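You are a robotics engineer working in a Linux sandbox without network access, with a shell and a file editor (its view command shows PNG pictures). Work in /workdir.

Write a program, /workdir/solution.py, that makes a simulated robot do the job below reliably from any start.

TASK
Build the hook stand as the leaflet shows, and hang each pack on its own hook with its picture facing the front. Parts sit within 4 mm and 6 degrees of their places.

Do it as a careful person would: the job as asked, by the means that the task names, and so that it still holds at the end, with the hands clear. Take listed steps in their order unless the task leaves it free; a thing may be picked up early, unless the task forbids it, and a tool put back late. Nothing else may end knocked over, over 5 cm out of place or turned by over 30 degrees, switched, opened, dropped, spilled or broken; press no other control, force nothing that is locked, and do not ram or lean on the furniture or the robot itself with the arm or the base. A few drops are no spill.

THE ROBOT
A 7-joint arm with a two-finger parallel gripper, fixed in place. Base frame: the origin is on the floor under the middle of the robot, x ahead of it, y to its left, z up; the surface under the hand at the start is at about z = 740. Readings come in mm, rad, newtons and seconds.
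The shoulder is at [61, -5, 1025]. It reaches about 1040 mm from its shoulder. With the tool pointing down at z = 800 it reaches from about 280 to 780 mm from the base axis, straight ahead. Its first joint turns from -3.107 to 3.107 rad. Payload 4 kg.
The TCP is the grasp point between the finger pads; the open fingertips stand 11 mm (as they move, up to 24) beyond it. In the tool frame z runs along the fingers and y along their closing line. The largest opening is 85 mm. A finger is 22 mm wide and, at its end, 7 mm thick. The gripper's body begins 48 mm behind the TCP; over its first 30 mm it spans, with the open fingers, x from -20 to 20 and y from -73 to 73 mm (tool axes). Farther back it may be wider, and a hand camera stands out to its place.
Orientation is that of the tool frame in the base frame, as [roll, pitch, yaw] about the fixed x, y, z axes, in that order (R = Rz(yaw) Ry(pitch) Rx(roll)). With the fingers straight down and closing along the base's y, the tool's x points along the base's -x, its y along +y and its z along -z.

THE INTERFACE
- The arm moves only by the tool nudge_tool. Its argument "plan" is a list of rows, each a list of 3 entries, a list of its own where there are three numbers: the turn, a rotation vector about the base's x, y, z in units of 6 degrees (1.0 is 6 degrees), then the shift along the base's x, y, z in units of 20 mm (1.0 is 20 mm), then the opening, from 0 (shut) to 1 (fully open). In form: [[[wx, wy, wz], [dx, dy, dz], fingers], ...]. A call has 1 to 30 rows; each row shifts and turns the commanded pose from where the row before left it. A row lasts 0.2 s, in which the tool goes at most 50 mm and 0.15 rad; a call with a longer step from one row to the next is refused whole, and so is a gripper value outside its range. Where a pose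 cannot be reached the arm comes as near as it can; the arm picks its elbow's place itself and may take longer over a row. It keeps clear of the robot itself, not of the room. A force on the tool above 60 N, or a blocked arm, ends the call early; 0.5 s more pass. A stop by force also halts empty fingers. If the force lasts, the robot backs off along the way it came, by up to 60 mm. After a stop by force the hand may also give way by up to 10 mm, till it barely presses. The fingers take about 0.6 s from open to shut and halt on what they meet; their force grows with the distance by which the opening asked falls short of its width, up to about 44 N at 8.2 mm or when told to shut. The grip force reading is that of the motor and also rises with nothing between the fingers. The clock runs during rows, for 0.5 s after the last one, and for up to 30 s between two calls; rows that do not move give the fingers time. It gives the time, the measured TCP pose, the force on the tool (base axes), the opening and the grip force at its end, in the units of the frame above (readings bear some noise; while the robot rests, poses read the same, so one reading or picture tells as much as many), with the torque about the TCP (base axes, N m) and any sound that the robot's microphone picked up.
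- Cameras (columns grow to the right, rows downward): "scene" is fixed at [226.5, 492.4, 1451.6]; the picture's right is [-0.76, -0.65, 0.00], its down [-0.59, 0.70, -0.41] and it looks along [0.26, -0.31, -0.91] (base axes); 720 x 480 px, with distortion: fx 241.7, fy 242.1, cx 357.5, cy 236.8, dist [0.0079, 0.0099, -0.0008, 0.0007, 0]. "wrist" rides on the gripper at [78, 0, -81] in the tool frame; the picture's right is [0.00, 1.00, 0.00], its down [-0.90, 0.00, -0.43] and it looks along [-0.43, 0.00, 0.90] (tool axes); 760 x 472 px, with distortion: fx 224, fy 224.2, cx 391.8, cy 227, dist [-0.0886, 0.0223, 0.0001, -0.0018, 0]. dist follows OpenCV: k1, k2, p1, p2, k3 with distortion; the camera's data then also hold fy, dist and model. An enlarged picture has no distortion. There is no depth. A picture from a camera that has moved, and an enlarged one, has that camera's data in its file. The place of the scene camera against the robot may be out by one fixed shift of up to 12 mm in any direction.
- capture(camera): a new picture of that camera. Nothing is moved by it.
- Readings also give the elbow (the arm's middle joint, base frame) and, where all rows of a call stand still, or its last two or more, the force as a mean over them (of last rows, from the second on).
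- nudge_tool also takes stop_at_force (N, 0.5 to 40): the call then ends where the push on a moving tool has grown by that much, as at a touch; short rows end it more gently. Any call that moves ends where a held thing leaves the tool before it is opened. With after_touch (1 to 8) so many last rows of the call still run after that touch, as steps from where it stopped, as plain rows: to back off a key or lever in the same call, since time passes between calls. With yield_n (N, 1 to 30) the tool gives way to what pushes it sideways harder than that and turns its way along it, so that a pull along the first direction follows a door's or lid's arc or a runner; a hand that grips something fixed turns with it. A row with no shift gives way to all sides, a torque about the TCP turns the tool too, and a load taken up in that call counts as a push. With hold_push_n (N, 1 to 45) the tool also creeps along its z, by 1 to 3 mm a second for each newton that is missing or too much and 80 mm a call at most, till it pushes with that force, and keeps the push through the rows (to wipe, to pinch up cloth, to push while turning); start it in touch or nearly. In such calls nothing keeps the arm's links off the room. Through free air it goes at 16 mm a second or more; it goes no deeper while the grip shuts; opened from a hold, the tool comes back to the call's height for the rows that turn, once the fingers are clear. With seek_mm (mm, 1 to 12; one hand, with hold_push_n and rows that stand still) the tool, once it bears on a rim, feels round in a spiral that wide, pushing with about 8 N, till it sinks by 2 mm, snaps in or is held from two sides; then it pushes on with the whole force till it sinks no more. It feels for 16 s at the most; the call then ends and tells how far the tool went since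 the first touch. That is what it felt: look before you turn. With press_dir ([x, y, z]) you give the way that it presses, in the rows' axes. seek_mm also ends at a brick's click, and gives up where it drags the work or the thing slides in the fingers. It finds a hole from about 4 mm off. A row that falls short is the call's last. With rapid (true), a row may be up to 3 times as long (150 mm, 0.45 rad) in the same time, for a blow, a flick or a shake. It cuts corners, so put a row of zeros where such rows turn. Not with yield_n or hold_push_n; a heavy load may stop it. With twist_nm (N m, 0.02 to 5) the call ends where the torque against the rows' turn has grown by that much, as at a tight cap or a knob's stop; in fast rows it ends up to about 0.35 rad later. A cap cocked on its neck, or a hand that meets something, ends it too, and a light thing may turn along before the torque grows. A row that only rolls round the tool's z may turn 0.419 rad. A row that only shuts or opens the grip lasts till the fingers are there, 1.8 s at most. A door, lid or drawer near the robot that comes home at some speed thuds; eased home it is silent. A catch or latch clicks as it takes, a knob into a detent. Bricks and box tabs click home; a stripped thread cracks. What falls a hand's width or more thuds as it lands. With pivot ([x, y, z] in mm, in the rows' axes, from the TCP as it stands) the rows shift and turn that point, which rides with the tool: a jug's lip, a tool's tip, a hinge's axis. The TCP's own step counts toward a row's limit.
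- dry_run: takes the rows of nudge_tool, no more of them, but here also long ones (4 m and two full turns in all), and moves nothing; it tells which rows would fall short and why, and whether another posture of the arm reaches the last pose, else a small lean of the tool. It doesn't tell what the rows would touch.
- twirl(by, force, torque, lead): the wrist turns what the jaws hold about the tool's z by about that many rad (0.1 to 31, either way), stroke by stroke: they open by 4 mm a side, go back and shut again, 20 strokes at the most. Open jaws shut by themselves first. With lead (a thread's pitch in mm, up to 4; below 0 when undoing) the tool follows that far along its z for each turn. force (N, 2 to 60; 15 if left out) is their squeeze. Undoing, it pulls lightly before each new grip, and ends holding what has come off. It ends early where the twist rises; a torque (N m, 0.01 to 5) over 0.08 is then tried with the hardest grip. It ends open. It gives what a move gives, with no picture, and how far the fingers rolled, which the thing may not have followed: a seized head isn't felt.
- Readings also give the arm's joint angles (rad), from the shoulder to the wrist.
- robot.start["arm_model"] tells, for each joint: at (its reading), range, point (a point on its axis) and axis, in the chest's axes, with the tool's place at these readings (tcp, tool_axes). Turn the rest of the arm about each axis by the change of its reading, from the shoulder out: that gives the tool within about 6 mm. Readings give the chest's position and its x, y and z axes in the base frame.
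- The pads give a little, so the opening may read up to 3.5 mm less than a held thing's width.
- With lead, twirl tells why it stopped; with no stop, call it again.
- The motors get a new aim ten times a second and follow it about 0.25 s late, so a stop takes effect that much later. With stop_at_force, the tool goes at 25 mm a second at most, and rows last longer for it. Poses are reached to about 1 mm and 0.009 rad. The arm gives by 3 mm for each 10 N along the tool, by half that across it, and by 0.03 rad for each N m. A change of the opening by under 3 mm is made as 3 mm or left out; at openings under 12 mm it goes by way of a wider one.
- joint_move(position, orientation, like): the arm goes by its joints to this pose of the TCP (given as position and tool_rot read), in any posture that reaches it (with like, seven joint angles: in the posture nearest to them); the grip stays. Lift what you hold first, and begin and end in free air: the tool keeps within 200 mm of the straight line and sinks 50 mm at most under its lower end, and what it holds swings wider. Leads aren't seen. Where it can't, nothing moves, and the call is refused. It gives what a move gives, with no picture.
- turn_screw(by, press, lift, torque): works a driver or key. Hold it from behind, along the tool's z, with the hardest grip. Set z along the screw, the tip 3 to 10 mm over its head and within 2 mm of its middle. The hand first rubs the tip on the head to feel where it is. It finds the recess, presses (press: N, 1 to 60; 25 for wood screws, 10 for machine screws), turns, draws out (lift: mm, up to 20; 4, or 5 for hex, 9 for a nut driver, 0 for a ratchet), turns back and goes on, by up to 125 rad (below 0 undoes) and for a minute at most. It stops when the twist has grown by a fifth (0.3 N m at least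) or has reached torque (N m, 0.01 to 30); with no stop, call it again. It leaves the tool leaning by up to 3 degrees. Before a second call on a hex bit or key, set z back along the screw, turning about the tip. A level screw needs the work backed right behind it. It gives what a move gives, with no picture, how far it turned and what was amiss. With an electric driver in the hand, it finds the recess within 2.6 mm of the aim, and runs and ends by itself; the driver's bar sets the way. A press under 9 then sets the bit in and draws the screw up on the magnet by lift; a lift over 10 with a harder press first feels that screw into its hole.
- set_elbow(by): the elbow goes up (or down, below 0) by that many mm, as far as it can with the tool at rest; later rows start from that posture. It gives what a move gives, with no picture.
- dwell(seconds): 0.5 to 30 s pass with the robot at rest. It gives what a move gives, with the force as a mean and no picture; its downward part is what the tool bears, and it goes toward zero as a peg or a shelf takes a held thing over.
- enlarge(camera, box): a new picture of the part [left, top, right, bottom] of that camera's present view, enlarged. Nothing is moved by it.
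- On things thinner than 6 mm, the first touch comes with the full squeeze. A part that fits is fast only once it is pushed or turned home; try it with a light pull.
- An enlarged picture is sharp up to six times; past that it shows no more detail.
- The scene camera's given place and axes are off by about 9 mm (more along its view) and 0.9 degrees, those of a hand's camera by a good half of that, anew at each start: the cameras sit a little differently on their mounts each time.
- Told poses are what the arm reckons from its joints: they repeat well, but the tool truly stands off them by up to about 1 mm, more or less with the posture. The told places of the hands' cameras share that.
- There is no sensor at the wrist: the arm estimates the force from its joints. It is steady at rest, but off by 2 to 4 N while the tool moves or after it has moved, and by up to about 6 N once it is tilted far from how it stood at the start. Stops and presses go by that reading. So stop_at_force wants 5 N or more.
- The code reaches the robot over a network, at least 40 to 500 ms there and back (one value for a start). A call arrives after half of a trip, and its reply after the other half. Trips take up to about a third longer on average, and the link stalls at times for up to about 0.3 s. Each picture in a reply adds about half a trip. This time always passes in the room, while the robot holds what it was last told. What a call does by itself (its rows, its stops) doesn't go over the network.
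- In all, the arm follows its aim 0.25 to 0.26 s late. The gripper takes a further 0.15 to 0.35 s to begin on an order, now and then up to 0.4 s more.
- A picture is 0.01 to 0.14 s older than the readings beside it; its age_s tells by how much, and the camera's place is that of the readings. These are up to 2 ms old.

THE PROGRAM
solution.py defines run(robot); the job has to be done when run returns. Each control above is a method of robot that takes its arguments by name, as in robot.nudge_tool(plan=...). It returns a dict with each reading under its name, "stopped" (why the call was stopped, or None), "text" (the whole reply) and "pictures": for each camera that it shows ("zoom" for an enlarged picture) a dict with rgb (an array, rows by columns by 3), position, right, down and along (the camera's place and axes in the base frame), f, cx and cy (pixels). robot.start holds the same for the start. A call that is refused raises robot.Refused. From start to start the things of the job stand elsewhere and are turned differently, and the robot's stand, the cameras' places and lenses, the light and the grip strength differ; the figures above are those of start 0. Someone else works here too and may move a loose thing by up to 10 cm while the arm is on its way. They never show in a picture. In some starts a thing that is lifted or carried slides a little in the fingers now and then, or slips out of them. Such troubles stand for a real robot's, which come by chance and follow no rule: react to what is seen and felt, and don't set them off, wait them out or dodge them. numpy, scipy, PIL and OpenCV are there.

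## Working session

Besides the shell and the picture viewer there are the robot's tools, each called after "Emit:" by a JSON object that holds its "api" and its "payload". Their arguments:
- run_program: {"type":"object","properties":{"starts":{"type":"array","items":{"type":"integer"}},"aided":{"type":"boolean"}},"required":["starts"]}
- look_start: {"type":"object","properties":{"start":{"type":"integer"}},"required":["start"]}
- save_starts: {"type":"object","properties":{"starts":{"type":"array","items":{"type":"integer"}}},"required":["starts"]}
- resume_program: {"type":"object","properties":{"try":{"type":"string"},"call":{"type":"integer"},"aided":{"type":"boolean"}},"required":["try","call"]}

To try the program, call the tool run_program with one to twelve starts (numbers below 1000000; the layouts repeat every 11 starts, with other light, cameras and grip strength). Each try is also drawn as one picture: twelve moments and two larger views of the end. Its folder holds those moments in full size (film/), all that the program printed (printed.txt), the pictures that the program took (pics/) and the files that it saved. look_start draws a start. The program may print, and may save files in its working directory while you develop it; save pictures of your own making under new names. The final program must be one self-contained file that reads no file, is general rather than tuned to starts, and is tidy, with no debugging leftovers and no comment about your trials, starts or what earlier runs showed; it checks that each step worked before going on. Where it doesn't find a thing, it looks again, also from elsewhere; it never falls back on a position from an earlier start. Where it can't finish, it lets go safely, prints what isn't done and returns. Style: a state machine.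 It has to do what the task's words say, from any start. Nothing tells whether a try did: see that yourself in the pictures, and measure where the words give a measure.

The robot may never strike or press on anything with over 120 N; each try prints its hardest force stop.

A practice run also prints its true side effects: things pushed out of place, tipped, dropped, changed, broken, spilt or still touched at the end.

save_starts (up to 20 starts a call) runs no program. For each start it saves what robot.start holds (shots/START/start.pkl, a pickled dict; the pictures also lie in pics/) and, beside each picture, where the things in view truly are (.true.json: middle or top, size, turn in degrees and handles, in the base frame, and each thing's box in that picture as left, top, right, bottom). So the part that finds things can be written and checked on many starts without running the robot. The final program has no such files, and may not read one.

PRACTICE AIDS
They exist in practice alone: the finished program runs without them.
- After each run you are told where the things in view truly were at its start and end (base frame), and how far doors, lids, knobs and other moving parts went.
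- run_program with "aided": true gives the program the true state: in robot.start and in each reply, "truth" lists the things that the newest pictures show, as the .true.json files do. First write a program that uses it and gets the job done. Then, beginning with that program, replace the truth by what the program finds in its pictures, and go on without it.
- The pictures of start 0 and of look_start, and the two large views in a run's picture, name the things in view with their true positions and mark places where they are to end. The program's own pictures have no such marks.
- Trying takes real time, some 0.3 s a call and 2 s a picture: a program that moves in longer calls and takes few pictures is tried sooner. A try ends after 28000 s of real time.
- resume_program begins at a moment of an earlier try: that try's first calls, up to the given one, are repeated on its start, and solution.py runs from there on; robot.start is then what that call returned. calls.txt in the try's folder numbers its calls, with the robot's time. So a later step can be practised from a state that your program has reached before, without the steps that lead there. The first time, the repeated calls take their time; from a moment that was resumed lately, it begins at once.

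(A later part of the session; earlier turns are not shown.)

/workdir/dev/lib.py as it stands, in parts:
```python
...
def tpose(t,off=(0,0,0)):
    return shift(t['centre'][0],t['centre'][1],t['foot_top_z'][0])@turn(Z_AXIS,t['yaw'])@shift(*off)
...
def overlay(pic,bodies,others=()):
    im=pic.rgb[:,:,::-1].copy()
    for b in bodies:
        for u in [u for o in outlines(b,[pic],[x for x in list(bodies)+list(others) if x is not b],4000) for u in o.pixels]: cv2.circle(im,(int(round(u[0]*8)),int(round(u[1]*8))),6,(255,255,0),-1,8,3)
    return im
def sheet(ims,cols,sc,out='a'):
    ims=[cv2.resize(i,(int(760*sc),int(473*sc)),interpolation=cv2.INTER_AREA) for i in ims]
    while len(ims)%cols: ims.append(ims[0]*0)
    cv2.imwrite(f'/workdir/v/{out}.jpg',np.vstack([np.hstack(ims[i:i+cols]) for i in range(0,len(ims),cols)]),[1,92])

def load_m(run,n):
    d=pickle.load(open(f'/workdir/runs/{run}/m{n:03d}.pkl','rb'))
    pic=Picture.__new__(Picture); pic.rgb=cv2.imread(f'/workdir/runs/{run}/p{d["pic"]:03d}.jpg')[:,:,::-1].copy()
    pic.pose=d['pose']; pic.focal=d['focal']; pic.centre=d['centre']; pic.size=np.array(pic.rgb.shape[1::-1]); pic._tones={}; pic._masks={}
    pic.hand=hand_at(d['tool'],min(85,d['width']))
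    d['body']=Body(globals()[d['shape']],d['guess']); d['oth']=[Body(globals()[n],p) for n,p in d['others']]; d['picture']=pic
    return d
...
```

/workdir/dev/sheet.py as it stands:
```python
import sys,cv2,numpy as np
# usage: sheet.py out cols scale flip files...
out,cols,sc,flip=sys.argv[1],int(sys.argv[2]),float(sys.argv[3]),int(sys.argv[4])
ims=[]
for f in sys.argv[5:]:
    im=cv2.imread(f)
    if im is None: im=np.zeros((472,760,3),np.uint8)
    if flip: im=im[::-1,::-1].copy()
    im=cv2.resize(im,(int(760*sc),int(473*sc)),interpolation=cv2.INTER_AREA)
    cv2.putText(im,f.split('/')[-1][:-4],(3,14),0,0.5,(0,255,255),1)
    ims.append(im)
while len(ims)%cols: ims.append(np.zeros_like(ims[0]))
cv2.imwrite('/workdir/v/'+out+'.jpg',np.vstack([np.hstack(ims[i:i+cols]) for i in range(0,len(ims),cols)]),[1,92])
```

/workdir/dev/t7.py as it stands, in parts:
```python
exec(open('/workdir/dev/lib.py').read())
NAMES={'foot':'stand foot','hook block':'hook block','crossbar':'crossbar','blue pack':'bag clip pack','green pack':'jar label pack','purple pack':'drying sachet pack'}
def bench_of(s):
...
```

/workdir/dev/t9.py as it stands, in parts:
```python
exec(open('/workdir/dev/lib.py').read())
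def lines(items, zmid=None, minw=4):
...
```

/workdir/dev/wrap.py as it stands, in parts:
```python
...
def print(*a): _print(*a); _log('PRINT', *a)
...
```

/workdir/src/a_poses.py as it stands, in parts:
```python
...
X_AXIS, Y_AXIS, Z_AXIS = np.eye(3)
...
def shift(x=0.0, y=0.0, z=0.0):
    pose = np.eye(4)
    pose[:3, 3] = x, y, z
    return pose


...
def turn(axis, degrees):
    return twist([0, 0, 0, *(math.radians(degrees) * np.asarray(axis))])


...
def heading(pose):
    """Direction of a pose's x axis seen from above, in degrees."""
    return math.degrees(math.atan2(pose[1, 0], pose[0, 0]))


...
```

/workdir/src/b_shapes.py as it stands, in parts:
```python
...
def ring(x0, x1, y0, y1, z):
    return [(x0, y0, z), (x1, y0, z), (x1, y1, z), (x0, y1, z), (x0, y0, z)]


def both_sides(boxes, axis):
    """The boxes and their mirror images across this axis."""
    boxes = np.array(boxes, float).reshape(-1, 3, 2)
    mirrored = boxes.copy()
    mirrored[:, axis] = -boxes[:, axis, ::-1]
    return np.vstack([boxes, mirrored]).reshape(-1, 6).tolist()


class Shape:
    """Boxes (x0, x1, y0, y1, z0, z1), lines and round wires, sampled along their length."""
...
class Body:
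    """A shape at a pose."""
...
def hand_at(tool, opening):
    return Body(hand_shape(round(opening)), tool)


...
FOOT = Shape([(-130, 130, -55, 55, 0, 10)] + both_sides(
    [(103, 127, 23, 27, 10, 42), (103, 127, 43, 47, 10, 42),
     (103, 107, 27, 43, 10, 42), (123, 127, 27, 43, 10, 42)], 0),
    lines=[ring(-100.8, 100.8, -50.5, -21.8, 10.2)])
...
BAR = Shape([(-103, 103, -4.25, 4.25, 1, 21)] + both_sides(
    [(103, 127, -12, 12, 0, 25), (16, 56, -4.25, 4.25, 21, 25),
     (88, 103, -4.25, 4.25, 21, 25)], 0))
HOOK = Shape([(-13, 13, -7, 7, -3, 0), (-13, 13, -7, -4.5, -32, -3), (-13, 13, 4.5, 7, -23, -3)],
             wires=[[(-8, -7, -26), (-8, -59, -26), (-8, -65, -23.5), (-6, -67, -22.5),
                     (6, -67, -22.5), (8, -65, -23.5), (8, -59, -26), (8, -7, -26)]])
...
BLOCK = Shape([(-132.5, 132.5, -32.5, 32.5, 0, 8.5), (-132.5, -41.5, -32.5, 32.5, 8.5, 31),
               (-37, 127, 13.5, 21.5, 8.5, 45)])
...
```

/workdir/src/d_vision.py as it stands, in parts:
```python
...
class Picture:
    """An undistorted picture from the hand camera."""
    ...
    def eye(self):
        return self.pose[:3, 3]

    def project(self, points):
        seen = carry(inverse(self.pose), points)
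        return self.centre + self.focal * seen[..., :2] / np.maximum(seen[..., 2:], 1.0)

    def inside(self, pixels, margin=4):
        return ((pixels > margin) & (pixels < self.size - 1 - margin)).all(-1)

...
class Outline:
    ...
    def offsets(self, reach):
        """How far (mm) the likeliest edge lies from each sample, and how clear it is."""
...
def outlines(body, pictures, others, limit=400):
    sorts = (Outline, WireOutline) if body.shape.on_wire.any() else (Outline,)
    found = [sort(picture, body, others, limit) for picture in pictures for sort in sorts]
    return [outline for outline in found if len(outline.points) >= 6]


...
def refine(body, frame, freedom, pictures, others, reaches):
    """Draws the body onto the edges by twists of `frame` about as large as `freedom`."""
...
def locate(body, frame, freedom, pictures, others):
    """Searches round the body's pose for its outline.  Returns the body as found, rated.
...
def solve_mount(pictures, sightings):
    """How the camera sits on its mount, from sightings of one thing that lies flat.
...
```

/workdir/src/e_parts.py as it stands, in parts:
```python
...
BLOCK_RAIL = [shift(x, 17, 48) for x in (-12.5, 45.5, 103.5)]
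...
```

```bash
cd /workdir; python3 - <<'EOF'
import cv2,numpy as np
def crop(f,x0,y0,x1,y1,s):
    im=cv2.imread(f)[y0:y1,x0:x1]; im=(255*(im/255.)**0.7).astype(np.uint8)
    return cv2.resize(im,None,fx=s,fy=s,interpolation=cv2.INTER_CUBIC)
a=crop('runs/010_start0/p029.jpg',320,0,450,300,3)
b=crop('runs/011_start5/p036.jpg',320,0,450,300,3)
c=crop('runs/011_start5/p040.jpg',320,0,450,300,3)
cv2.imwrite('v/a.jpg',np.hstack([a,b,c]))
EOF
ls runs/009_start0 runs/004_start7 runs/005_start0 | head -40
```

```text
runs/004_start7:
blk0.png
blk1.png
blk2.png
blk3.png
blk4.png
blk5.png
calls.txt
cb0.png
cb1.png
cb2.png
cb3.png
film
film.png
foot0.png
foot1.png
foot2.png
foot3.png
hook0.png
hook1.png
hook2.png
hook3.png
hook4.png
hook5.png
log.pkl
pics
pk0.png
pk0t.png
pk1.png
pk1t.png
pk2.png
pk2t.png
pkw.png
post0.png
post1.png
post2.png
post3.png
post4.png
post5.png
printed.txt
```

View /workdir/v/a.jpg

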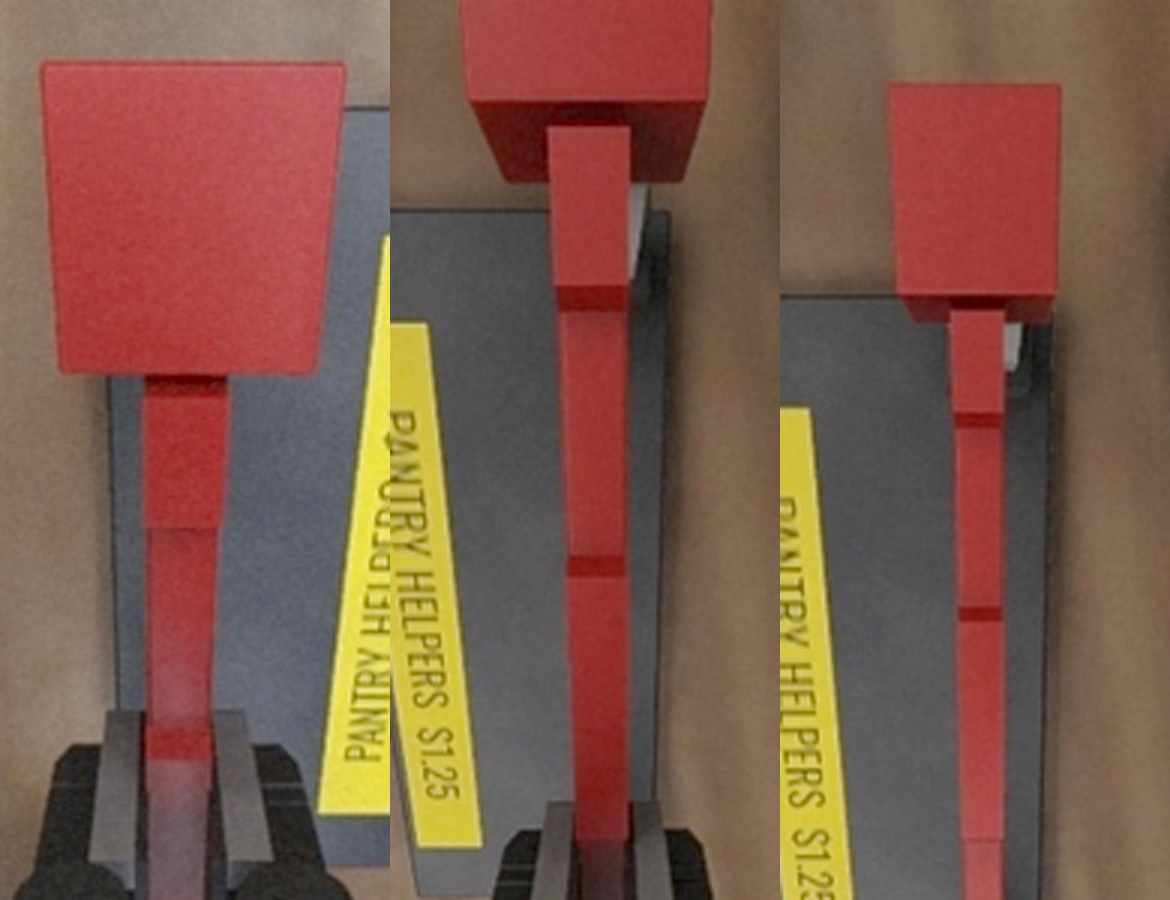

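```bash
cd /workdir; python3 dev/sheet.py a 2 0.95 0 runs/004_start7/cb{0,1,2,3}.png; sed -n 1,79p dev/geo.py | head -60; python3 -c "
import pickle
L=pickle.load(open('runs/004_start7/log.pkl','rb'))
print(type(L), len(L)); l=L[0] if isinstance(L,list) else list(L.values())[0]; print(l.keys() if hasattr(l,'keys') else l)
print([x.get('name') for x in L] if isinstance(L,list) else L.keys())"
```

```text
import sys; sys.path.insert(0,'/workdir/dev')
from base import *
def box(x0,x1,y0,y1,z0,z1):
    c=np.array([[x,y,z] for x in(x0,x1) for y in(y0,y1) for z in(z0,z1)],float)
    return [(c[i],c[j]) for i in range(8) for j in range(i) if bin(i^j).count('1')==1],[(c[0],c[7])]
def rect(x0,x1,y0,y1,z):
    c=np.array([[x0,y0,z],[x1,y0,z],[x1,y1,z],[x0,y1,z]],float); return [(c[i],c[(i+1)%4]) for i in range(4)],[]
def join(*a): return np.array(sum([x[0] for x in a],[])),np.array(sum([x[1] for x in a],[]))
def corr(pic,m):
    M=np.array([pic['right'],pic['down'],pic['along']]); u,_,vt=np.linalg.svd(M); M=u@vt
    c=pic['position']+M.T@m[:3]; M=Rot.from_rotvec(m[3:]/200).as_matrix()@M
    return dict(pic,position=c,right=M[0],down=M[1],along=M[2])
def hidden(P,c,solids):
    d=c-P; lo=solids[:,0]+0.25; hi=solids[:,1]-0.25
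    with np.errstate(all='ignore'):
        t0=(lo[None]-P[:,None])/d[:,None]; t1=(hi[None]-P[:,None])/d[:,None]
    a=np.minimum(t0,t1).max(2); b=np.maximum(t0,t1).min(2)
    return ((a<b)&(b>0)&(a<1)).any(1)
def measure(pic,uv,n,R):
    if 'g' not in pic: pic['g']=cv2.GaussianBlur(np.sqrt(pic['rgb'].astype(np.float32)+4),(0,0),0.8)
    s=np.arange(-R-2,R+2.1,0.5); t=np.stack([-n[:,1],n[:,0]],1); prof=0
    for k in(-3,-1.5,0,1.5,3):
        q=(uv[:,None]+s[None,:,None]*n[:,None]+k*t[:,None]).astype(np.float32)
        prof=prof+cv2.remap(pic['g'],q[...,0],q[...,1],1,borderMode=1)/5
    g=np.linalg.norm(prof[:,4:]-prof[:,:-4],axis=2); s=s[2:-2]
    pk=(g[:,1:-1]>=g[:,2:])&(g[:,1:-1]>g[:,:-2])
    sc=np.minimum(g[:,1:-1],1.5)*pk*np.exp(-(s[1:-1]/R)**2*1.5); i=sc.argmax(1)+1; r=np.arange(len(i))
    a,b,c=g[r,i-1],g[r,i],g[r,i+1]
    off=s[i]+0.25*(a-c)/np.minimum(a-2*b+c,-1e-6)
    return off,np.clip((b-0.2)/0.6,0,1)*(sc.max(1)>0)
def solve(P,free,model,views,reaches=(12,8,6,4,3,3),sig={},PX=0.0):
    """model(P)-> list of (shape,R,t,viewnames). P has m0..m5 and per view offsets"""
    P=dict(P)
    def cam(P,v):
        c=corr(views[v],np.array([P[f'm{i}'] for i in range(6)]))
        c['position']=c['position']+[P.get(v+a,0) for a in('_x','_y','_z')]
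        return c
    P0=dict(P)
    for R in reaches:
        obs=[]
        for k,((seg,sol),Ro,t,vs) in enumerate(model(P)):
            for v in vs:
                c=cam(P,v); L=np.linalg.norm(project(c,seg[:,0]@Ro.T+t)-project(c,seg[:,1]@Ro.T+t),axis=1)
                idx=np.concatenate([np.full(min(80,int(l/7)),i) for i,l in enumerate(L)]).astype(int)
                tt=np.concatenate([(np.arange(min(80,int(l/7)))+1)/(min(80,int(l/7))+1) for l in L])
                X=seg[idx,0]+(seg[idx,1]-seg[idx,0])*tt[:,None]
                uv=project(c,X@Ro.T+t)+PX; d=project(c,(X+0.01*(seg[idx,1]-seg[idx,0]))@Ro.T+t)+PX-uv; d/=np.linalg.norm(d,axis=1)[:,None]
                ok=~hidden(X,Ro.T@(c['position']-t),sol)&(uv>8).all(1)&(uv<[752,464]).all(1)
                if ok.sum()<3: continue
                n=np.stack([-d[:,1],d[:,0]],1)[ok]; off,w=measure(views[v],uv[ok],n,R)
                obs.append((k,v,idx[ok],tt[ok],uv[ok]+n*off[:,None],n,w))
        def res(P):
            M=model(P); out=[]; cs={v:cam(P,v) for v in set(o[1] for o in obs)}
            for k,v,idx,tt,q,n,w in obs:
                seg=M[k][0][0]; X=seg[idx,0]+(seg[idx,1]-seg[idx,0])*tt[:,None]
                out.append(((project(cs[v],X@M[k][1].T+M[k][2])+PX-q)*n).sum(1))
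            return np.concatenate(out)
        W=np.concatenate([o[6] for o in obs]); r=res(P)
        J=np.stack([(res(dict(P,**{f:P[f]+0.01}))-r)/0.01 for f in free],1)
        pr=np.array([1/sig.get(f,5.)**2*10 for f in free]); x0=np.array([P[f]-P0[f] for f in free]); dx=np.zeros(len(free))
<class 'dict'> 45
dict_keys(['position', 'right', 'down', 'along', 'f', 'cx', 'cy', 'fy', 'dist', 'model', 'age_s', 'rgb', 'p', 'R', 'q', 'w', 'truth'])
dict_keys(['w0', 'foot0', 'sock00', 'sock01', 'cb0', 'w1', 'foot1', 'sock10', 'sock11', 'cb1', 'w2', 'foot2', 'sock20', 'sock21', 'cb2', 'w3', 'foot3', 'sock30', 'sock31', 'cb3', 'hook0', 'blk0', 'post0', 'hook1', 'blk1', 'post1', 'hook2', 'blk2', 'post2', 'hook3', 'blk3', 'post3', 'hook4', 'blk4', 'post4', 'hook5', 'blk5', 'post5', 'pk0', 'pk0t', 'pk1', 'pk1t', 'pk2', 'pk2t', 'pkw'])
```

View /workdir/v/a.jpg

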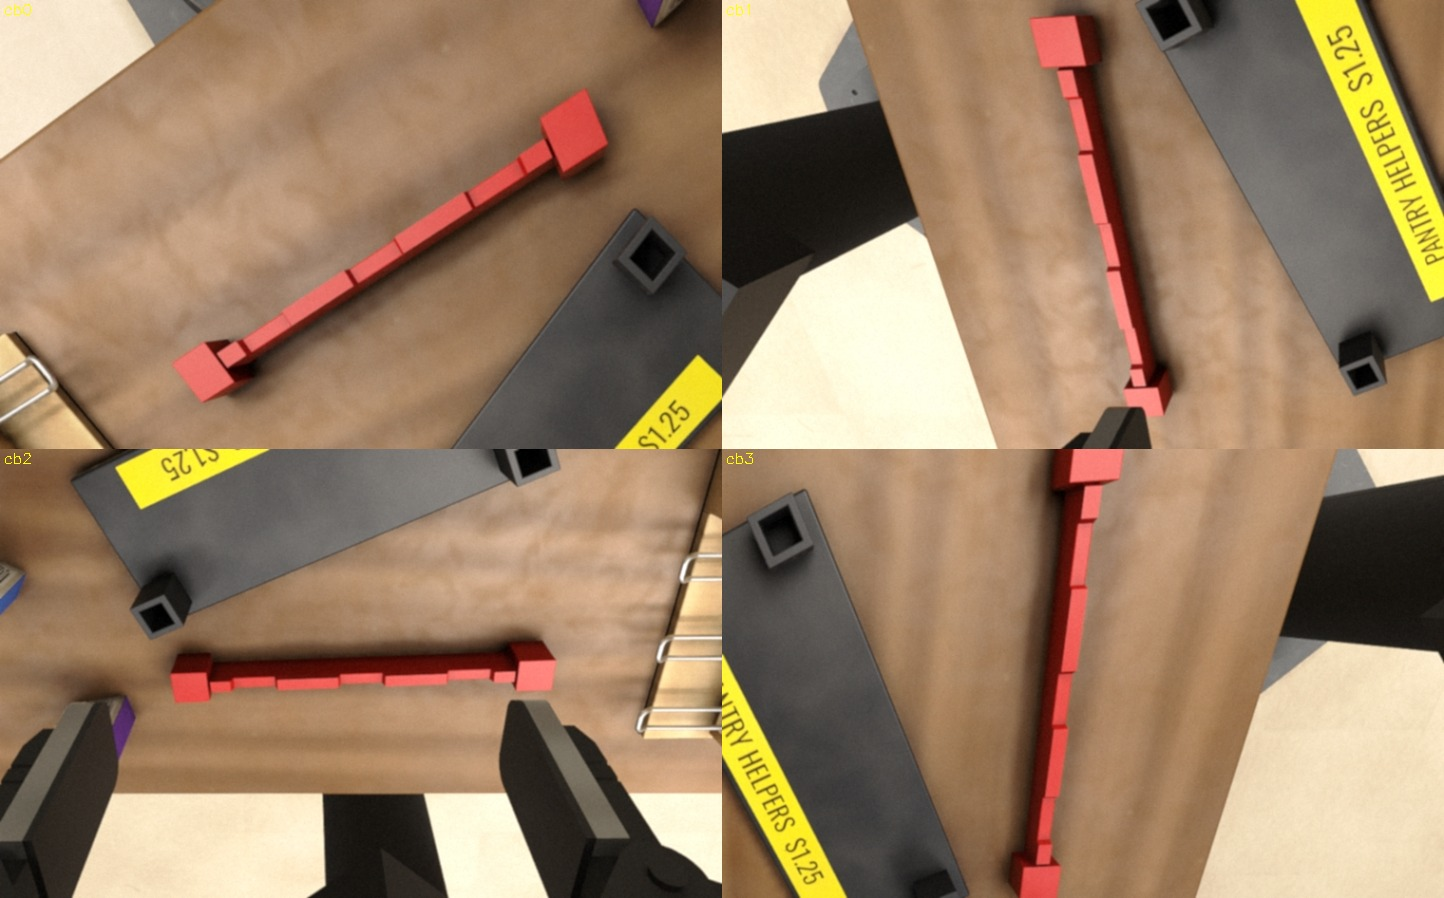

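```bash
cd /workdir; cat > dev/fit.py <<'EOF'
exec(open('/workdir/dev/lib.py').read())
def sharp(b,pic,oth):
    hit=tot=0
    for o in outlines(b,[pic],oth,1500):
        g=np.median(o.grain); off,cl=o.offsets(0.6+g); sg=np.hypot(o.vagueness*1.3,0.6*o.grain)
        hit+=o.weights@(cl*np.exp(-0.5*(off/sg)**2)); tot+=o.weights.sum()
    return hit/max(tot,1)
def descend(make,P,views,steps=(1.0,0.5,0.25,0.12),free=None,scale={}):
    """views: list of [pic,pose,others,freedom]"""
    P=dict(P)
    def repose(sh):
        for v in views:
            b=Body(sh,v[1]); refine(b,b.pose.copy() if len(v)>4 else shift(*b.middle),np.array(v[3]),[v[0]],v[2],(1.2,0.7,0.5)); v[1]=b.pose
    def score(P):
        sh=make(P); return np.mean([sharp(Body(sh,v[1]),v[0],v[2]) for v in views])
    for st in steps:
        for rep in range(2):
            repose(make(P)); cur=score(P)
            for k in (free or P):
                for sg in (1,-1):
                    moved=False
                    while True:
                        Q=dict(P); Q[k]+=sg*st*scale.get(k,1); s=score(Q)
                        if s>cur+1e-4: P,cur,moved=Q,s,True
                        else: break
                    if moved: break
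        print(st,round(cur,3),{k:round(v,2) for k,v in P.items()},flush=True)
    return P
def flat_view(run,n,z):
    d=load_m(run,n); return [d['picture'],shift(*d['found'][:2,3],z)@turn(Z_AXIS,heading(d['found'])),d['oth'],(2,2,0.3,0,0,0.02)]
def old_views(names,thing,shape,off=(0,0,0),run='004_start7'):
    L=pickle.load(open(f'/workdir/runs/{run}/log.pkl','rb')); mount=old_mount(run); out=[]
    for n in names:
        l=L[n]; T=np.eye(4); T[:3,:3]=l['R']; T[:3,3]=l['p']
        pic=Picture(dict(l,rgb=l['rgb'] if l['rgb'].ndim==3 else cv2.imdecode(l['rgb'],1)),hand_at(T,85),mount)
        t=[t for k in L for t in L[k]['truth'] if t['name']==thing][0]
        b=Body(shape,tpose(t,off)); f=locate(b,shift(*b.middle),(4,4,0,0,0,2),[pic],[]); out.append([pic,f.pose,[],(2,2,0.3,0,0,0.02)])
    return out
@functools.lru_cache(None)
def old_mount(run):
    L=pickle.load(open(f'/workdir/runs/{run}/log.pkl','rb')); pics=[];seen=[]
    t=[t for k in L for t in L[k]['truth'] if t['name']=='stand foot'][0]
    for n in ('foot0','foot1','foot2','foot3'):
        l=L[n]; T=np.eye(4); T[:3,:3]=l['R']; T[:3,3]=l['p']; pic=Picture(l,hand_at(T,85),np.eye(4))
        b=Body(FOOT,tpose(t)); f=locate(b,shift(*b.middle),(28,28,18,1.5,1.5,3),[pic],[]); pics.append(pic); seen.append(f)
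    m,_,e=solve_mount(pics,seen); print('mount misfit',e); return m
EOF
cat > dev/fit_bar.py <<'EOF'
exec(open('/workdir/dev/fit.py').read())
def make(P):
    h=P['h']; zf,zt=P['zf'],P['zt']
    prof=[(P['a0'],zf),(P['a1'],zt),(P['b1'],zt),(P['b0'],zf),(P['c0'],zf),(P['c1'],zt),(P['d1'],zt),(P['ci'],P['zd'])]
    prof=[(-x,z) for x,z in prof[::-1]]+prof
    lines=[[(x,y,z) for x,z in prof] for y in (-h,h)]+[[(x,-h,z),(x,h,z)] for x,z in prof]+[[(-P['ci'],y,P['zb']),(P['ci'],y,P['zb'])] for y in(-h,h)]
    cw,ct=P['cw'],P['ct']
    for s in (-1,1):
        lv=[ring(s*P['ci'],s*P['co'],-cw,cw,ct),ring(s*(P['ci']+P['tp']),s*(P['co']-P['tp']),-cw+P['tp'],cw-P['tp'],0)]
        lines+=lv+list(zip(*lv))[:4]
    boxes=[(-P['ci'],P['ci'],-h,h,P['zb'],zf)]+both_sides([(P['ci']+P['tp'],P['co']-P['tp'],-cw+P['tp'],cw-P['tp'],0,ct),(P['a1'],P['b1'],-h,h,zf,zt),(P['c1'],P['d1'],-h,h,zf,zt)],0)
    return Shape(boxes,lines=lines,creases=False)
P=dict(h=4.0,zf=21,zt=25,a0=15,a1=16.5,b1=55.5,b0=57,c0=87,c1=88.5,d1=101.5,zd=21,ci=103,co=127,cw=12,ct=25,tp=0.0,zb=1)
V=[flat_view(*a) for a in [('010_start0',25,740),('011_start5',31,740),('011_start10',27,740),('010_start0',33,882),('011_start5',40,882),('010_start0',32,882),('011_start5',39,882),('011_start5',45,882),('011_start5',53,882),('011_start10',51,740)]]
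V+=old_views(['cb0','cb1','cb2','cb3'],'crossbar',BAR)
for i in (5,6):
    b=Body(make(P),V[i][1]); V[i][1]=locate(b,shift(*b.middle),(6,3,0,0,0,1),[V[i][0]],V[i][2]).pose
P=descend(make,P,V)
sh=make(P); print([round(sharp(Body(sh,v[1]),v[0],v[2]),2) for v in V])
ims=[]
for i in (5,6,7,10):
    v=V[i]; im=overlay(v[0],[Body(sh,v[1])],v[2]); ims.append(im)
sheet(ims,2,0.95)
EOF
time python3 dev/fit_bar.py
```

```text
mount misfit 3.194513945927639
1.0 0.816 {'h': 4.0, 'zf': 21, 'zt': 26.0, 'a0': 14.0, 'a1': 15.5, 'b1': 56.5, 'b0': 58.0, 'c0': 86.0, 'c1': 87.5, 'd1': 103.5, 'zd': 21, 'ci': 103, 'co': 127, 'cw': 12, 'ct': 25, 'tp': 0.0, 'zb': 1}
0.5 0.824 {'h': 4.0, 'zf': 21, 'zt': 25.5, 'a0': 14.0, 'a1': 15.5, 'b1': 56.5, 'b0': 58.0, 'c0': 86.0, 'c1': 87.5, 'd1': 103.5, 'zd': 21, 'ci': 103.5, 'co': 127, 'cw': 12, 'ct': 25, 'tp': 0.0, 'zb': 1}
0.25 0.836 {'h': 4.0, 'zf': 21, 'zt': 25.5, 'a0': 14.0, 'a1': 15.75, 'b1': 56.25, 'b0': 58.5, 'c0': 86.0, 'c1': 87.75, 'd1': 103.25, 'zd': 21, 'ci': 103.25, 'co': 127, 'cw': 12, 'ct': 25, 'tp': 0.0, 'zb': 0.75}
0.12 0.843 {'h': 4.0, 'zf': 21, 'zt': 25.5, 'a0': 14.0, 'a1': 15.75, 'b1': 56.25, 'b0': 58.14, 'c0': 86.0, 'c1': 87.75, 'd1': 103.25, 'zd': 21, 'ci': 103.25, 'co': 127, 'cw': 11.88, 'ct': 25.12, 'tp': 0.0, 'zb': 0.75}
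[np.float64(0.87), np.float64(0.88), np.float64(0.88), np.float64(0.81), np.float64(0.86), np.float64(0.86), np.float64(0.7), np.float64(0.88), np.float64(0.85), np.float64(0.87), np.float64(0.84), np.float64(0.78), np.float64(0.86), np.float64(0.86)]
real	0m28.772s
user	0m28.748s
sys	0m0.300s
```

```bash
cd /workdir; cat >> dev/fit_bar.py <<'EOF'
def big(v,x0,y0,x1,y1,s):
    im=cv2.resize((255*(v[0].rgb[y0:y1,x0:x1,::-1]/255.)**0.7).astype(np.uint8),None,fx=s,fy=s,interpolation=cv2.INTER_CUBIC)
    for o in outlines(Body(sh,v[1]),[v[0]],v[2],4000):
        for u in o.pixels: cv2.circle(im,tuple(int(round(k)) for k in (u-[x0,y0]+0.5)*s-0.5),1,(255,255,0),-1)
    return im
cv2.imwrite('v/a.jpg',np.hstack([big(V[5],320,0,450,300,3),big(V[6],320,0,450,300,3),big(V[10],480,30,680,255,4)]))
EOF
python3 dev/fit_bar.py >/dev/null
```

```text
(no output)
```

View /workdir/v/a.jpg

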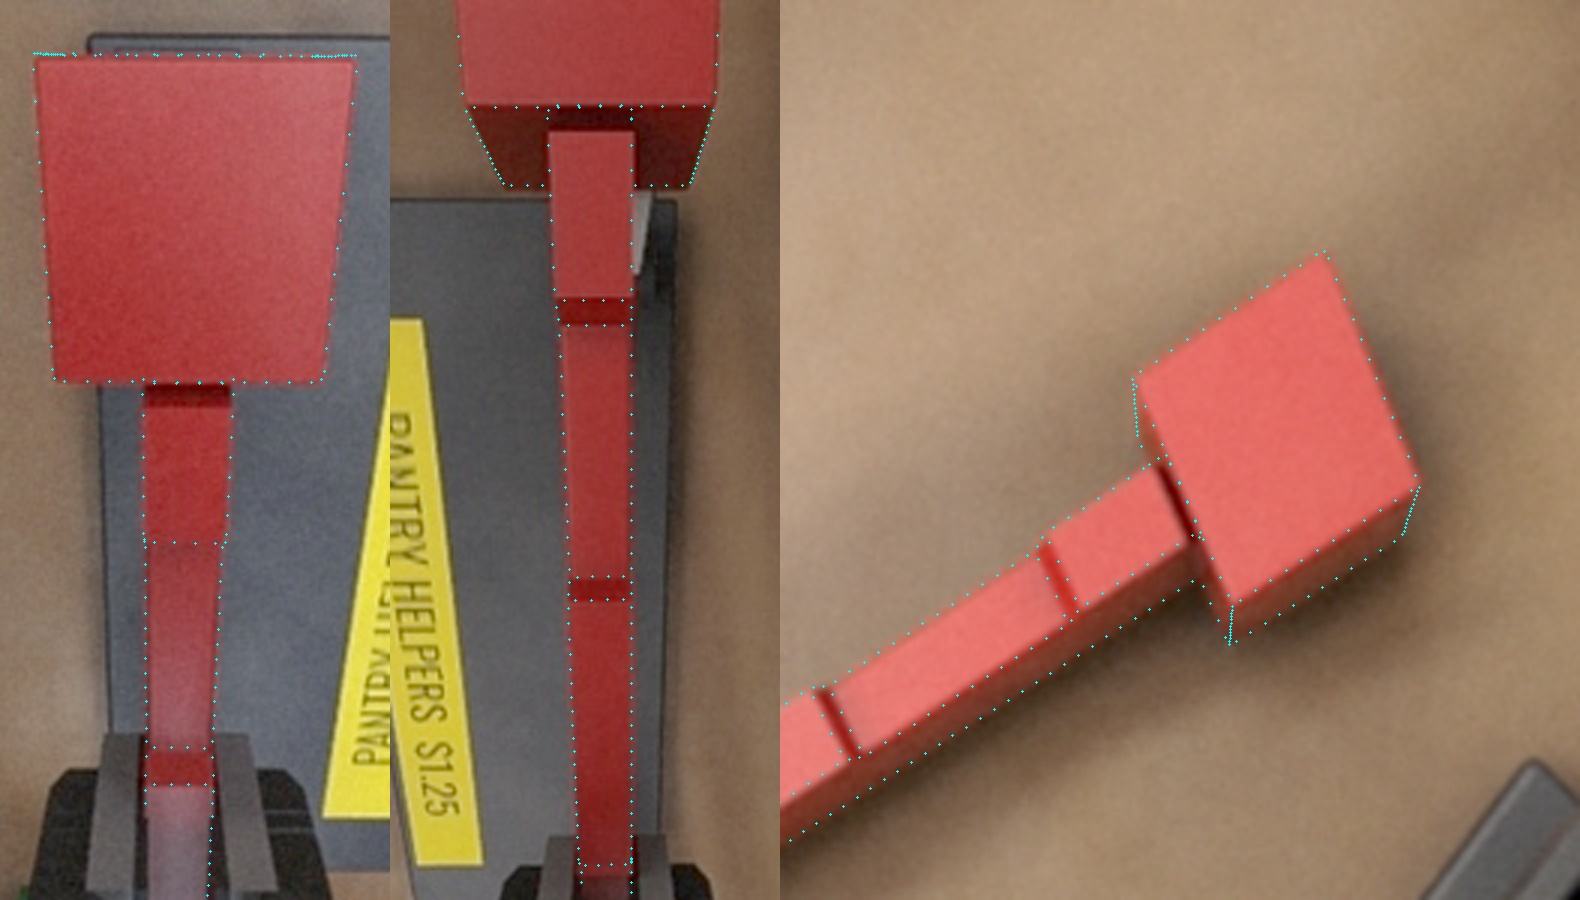

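```bash
cd /workdir; cat > dev/fit_rest.py <<'EOF'
exec(open('/workdir/dev/fit.py').read())
def big(v,sh,s=1.0):
    im=(255*(v[0].rgb[:,:,::-1]/255.)**0.7).astype(np.uint8).copy()
    for o in outlines(Body(sh,v[1]),[v[0]],v[2],4000):
        for u in o.pixels: cv2.circle(im,(int(round(u[0]*8)),int(round(u[1]*8))),7,(255,255,0),-1,8,3)
    return im
what=sys.argv[1]
if what=='post':
    def make(P):
        levels=[ring(-r,r,-r,r,z) for r,z in ((P['r0'],-75),(P['r'],-P['zc']),(P['r'],P['zc']),(P['r0'],P['zt']))]
        return Shape([(-P['r'],P['r'],-P['r'],P['r'],-P['zc'],P['zc']),(-P['r0'],P['r0'],-P['r0'],P['r0'],-75,75)],lines=levels+list(zip(*levels))[:4],creases=False)
    P=dict(r=7.5,r0=5,zc=71,zt=75); V=[]
    for run,n,z in [('010_start0',3,823),('010_start0',12,827),('010_start0',14,823),('010_start0',21,827),('010_start0',20,827),('011_start5',3,823),('011_start5',18,827),('011_start5',21,823),('011_start5',28,827),('011_start5',27,827),('011_start5',17,827),('011_start10',24,827),('011_start10',23,827)]:
        d=load_m(run,n); p=d['found'].copy(); p[2,3]=z; V.append([d['picture'],p,d['oth'],(2,2,0.05,0.02,0.02,0.02)])
    P=descend(make,P,V,(0.5,0.25,0.12,0.06)); show=(1,4,9,10)
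if what=='hook':
    def make(P):
        w,wz=P['w'],-P['wz']
        half=[(w,-P['o'],wz),(w,-P['y1'],wz),(w,-P['y2'],wz+P['z2']),(P['x3'],-P['y3'],wz+P['z3'])]
        return Shape([(-P['hx'],P['hx'],-P['o'],P['o'],-P['t'],0),(-P['hx'],P['hx'],-P['o'],-P['i'],-P['lf'],-P['t']),(-P['hx'],P['hx'],P['i'],P['o'],-P['lb'],-P['t'])],wires=[half+[(-x,y,z) for x,y,z in half[::-1]]])
    P=dict(w=8,wz=26,o=7,i=4.5,t=3,hx=13,lf=32,lb=23,y1=59,y2=65,z2=2.5,x3=6,y3=67,z3=3.5); V=[]
    for run,n,z in [('010_start0',35,788),('010_start0',37,788),('010_start0',39,788),('010_start0',46,788),('010_start0',44,906),('010_start0',56,906),('010_start0',43,906),('011_start5',42,788),('011_start5',49,788),('011_start5',57,788),('011_start5',47,906),('011_start5',55,906),('011_start5',73,906),('011_start5',84,906),('011_start5',98,906)]:
        d=load_m(run,n); b=Body(HOOK,d['found'].copy()); b.pose[2,3]=z; f=locate(b,b.pose,(3,3,0,3,0,2),[d['picture']],d['oth']); V.append([d['picture'],f.pose,d['oth'],(2,2,0.05,0.05,0.003,0.02),1])
    for v in old_views([f'hook{i}' for i in range(6)],'hook block',BLOCK):
        best=None
        for seat in BLOCK_RAIL:
            b=Body(HOOK,v[1]@seat)
            if v[0].inside(v[0].project(b.middle),100):
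                f=locate(b,b.pose,(5,5,0,2,0,3),[v[0]],[Body(BLOCK,v[1])])
                if best is None or f.rating>best.rating: best=f
        if best and best.rating>0.6: V.append([v[0],best.pose,[Body(BLOCK,v[1])],(2,2,0.05,0.05,0.003,0.02),1])
    print(len(V)); P=descend(make,P,V,(1,0.5,0.25,0.12)); show=(0,5,len(V)-1,len(V)-3)
    print([round(math.degrees(v[1][2,1]),1) for v in V])
if what=='pack':
    def make(P):
        return Shape([(-P['hx'],P['hx'],-P['hy'],P['hy'],0,P['zb']),(-P['tx'],P['tx'],-P['ty'],P['ty'],P['zb'],P['s0']),(-P['tx'],P['tx'],-P['ty'],P['ty'],P['s1'],P['zt'])]+both_sides([(P['sx'],P['tx'],-P['ty'],P['ty'],P['s0'],P['s1'])],0))
    P=dict(hx=23,hy=11,zb=75,tx=23,ty=1,s0=84,s1=94,zt=104,sx=14)
    V=[flat_view(r,n,740) for r,n in [('010_start0',47),('010_start0',50),('011_start5',69),('011_start5',76),('011_start5',79),('011_start5',90),('011_start5',91),('011_start5',94)]]
    for r,n in [('010_start0',55),('011_start5',72),('011_start5',97),('011_start5',83)]:
        d=load_m(r,n); V.append([d['picture'],d['found'],d['oth'],(2,2,1,0.03,0.03,0.03)])
    P=descend(make,P,V,(1,0.5,0.25,0.12)); show=(1,3,8,10)
sh=make(P); print([round(float(sharp(Body(sh,v[1]),v[0],v[2])),2) for v in V])
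sheet([big(V[i],sh) for i in show],2,0.95,what)
EOF
(python3 dev/fit_rest.py post > /tmp/post.txt 2>&1; python3 dev/fit_rest.py pack > /tmp/pack.txt 2>&1) & python3 dev/fit_rest.py hook; wait; cat /tmp/post.txt /tmp/pack.txt
```

```text
mount misfit 3.194513945927639
21
1 0.773 {'w': 8, 'wz': 26, 'o': 7, 'i': 4.5, 't': 6, 'hx': 13, 'lf': 32, 'lb': 19, 'y1': 60, 'y2': 65, 'z2': 2.5, 'x3': 6, 'y3': 67, 'z3': 3.5}
0.5 0.78 {'w': 8, 'wz': 26, 'o': 7, 'i': 4.5, 't': 6, 'hx': 13, 'lf': 32, 'lb': 19, 'y1': 60.5, 'y2': 65, 'z2': 3.0, 'x3': 6.5, 'y3': 67.5, 'z3': 3.0}
0.25 0.788 {'w': 8, 'wz': 26, 'o': 7, 'i': 4.5, 't': 6, 'hx': 13, 'lf': 32, 'lb': 19, 'y1': 60.25, 'y2': 65, 'z2': 3.0, 'x3': 6.5, 'y3': 67.5, 'z3': 3.5}
0.12 0.791 {'w': 8, 'wz': 25.88, 'o': 6.76, 'i': 4.38, 't': 6, 'hx': 13, 'lf': 32.24, 'lb': 19, 'y1': 60.13, 'y2': 65, 'z2': 2.88, 'x3': 6.5, 'y3': 67.5, 'z3': 3.5}
[0.1, -0.6, -0.2, 0.7, 0.8, 5.5, -1.8, -0.2, 0.2, 0.3, 0.9, 1.1, 4.5, 5.5, 3.7, 1.9, 1.2, -0.1, 0.2, 1.4, 1.6]
[0.82, 0.82, 0.78, 0.87, 0.88, 0.71, 0.82, 0.85, 0.85, 0.85, 0.83, 0.85, 0.34, 0.76, 0.59, 0.74, 0.79, 0.92, 0.82, 0.84, 0.88]
0.5 0.872 {'r': 7.5, 'r0': 5, 'zc': 71, 'zt': 75}
0.25 0.872 {'r': 7.5, 'r0': 5, 'zc': 71, 'zt': 75}
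0.12 0.876 {'r': 7.5, 'r0': 5.12, 'zc': 71, 'zt': 75}
0.06 0.876 {'r': 7.5, 'r0': 5.12, 'zc': 70.94, 'zt': 75.06}
[0.89, 0.9, 0.92, 0.9, 0.8, 0.91, 0.9, 0.92, 0.9, 0.8, 0.83, 0.92, 0.81]
1 0.708 {'hx': 23, 'hy': 11, 'zb': 75, 'tx': 23, 'ty': 1, 's0': 84, 's1': 94, 'zt': 104, 'sx': 14}
0.5 0.747 {'hx': 23, 'hy': 11, 'zb': 74.5, 'tx': 23, 'ty': 1, 's0': 84, 's1': 94, 'zt': 104, 'sx': 14}
0.25 0.786 {'hx': 22.75, 'hy': 11, 'zb': 74.5, 'tx': 23, 'ty': 1, 's0': 83.75, 's1': 94, 'zt': 104, 'sx': 14}
0.12 0.809 {'hx': 22.75, 'hy': 10.88, 'zb': 74.62, 'tx': 23.12, 'ty': 0.88, 's0': 83.75, 's1': 94, 'zt': 104, 'sx': 14}
[0.84, 0.86, 0.86, 0.81, 0.8, 0.76, 0.83, 0.75, 0.79, 0.8, 0.81, 0.79]
```

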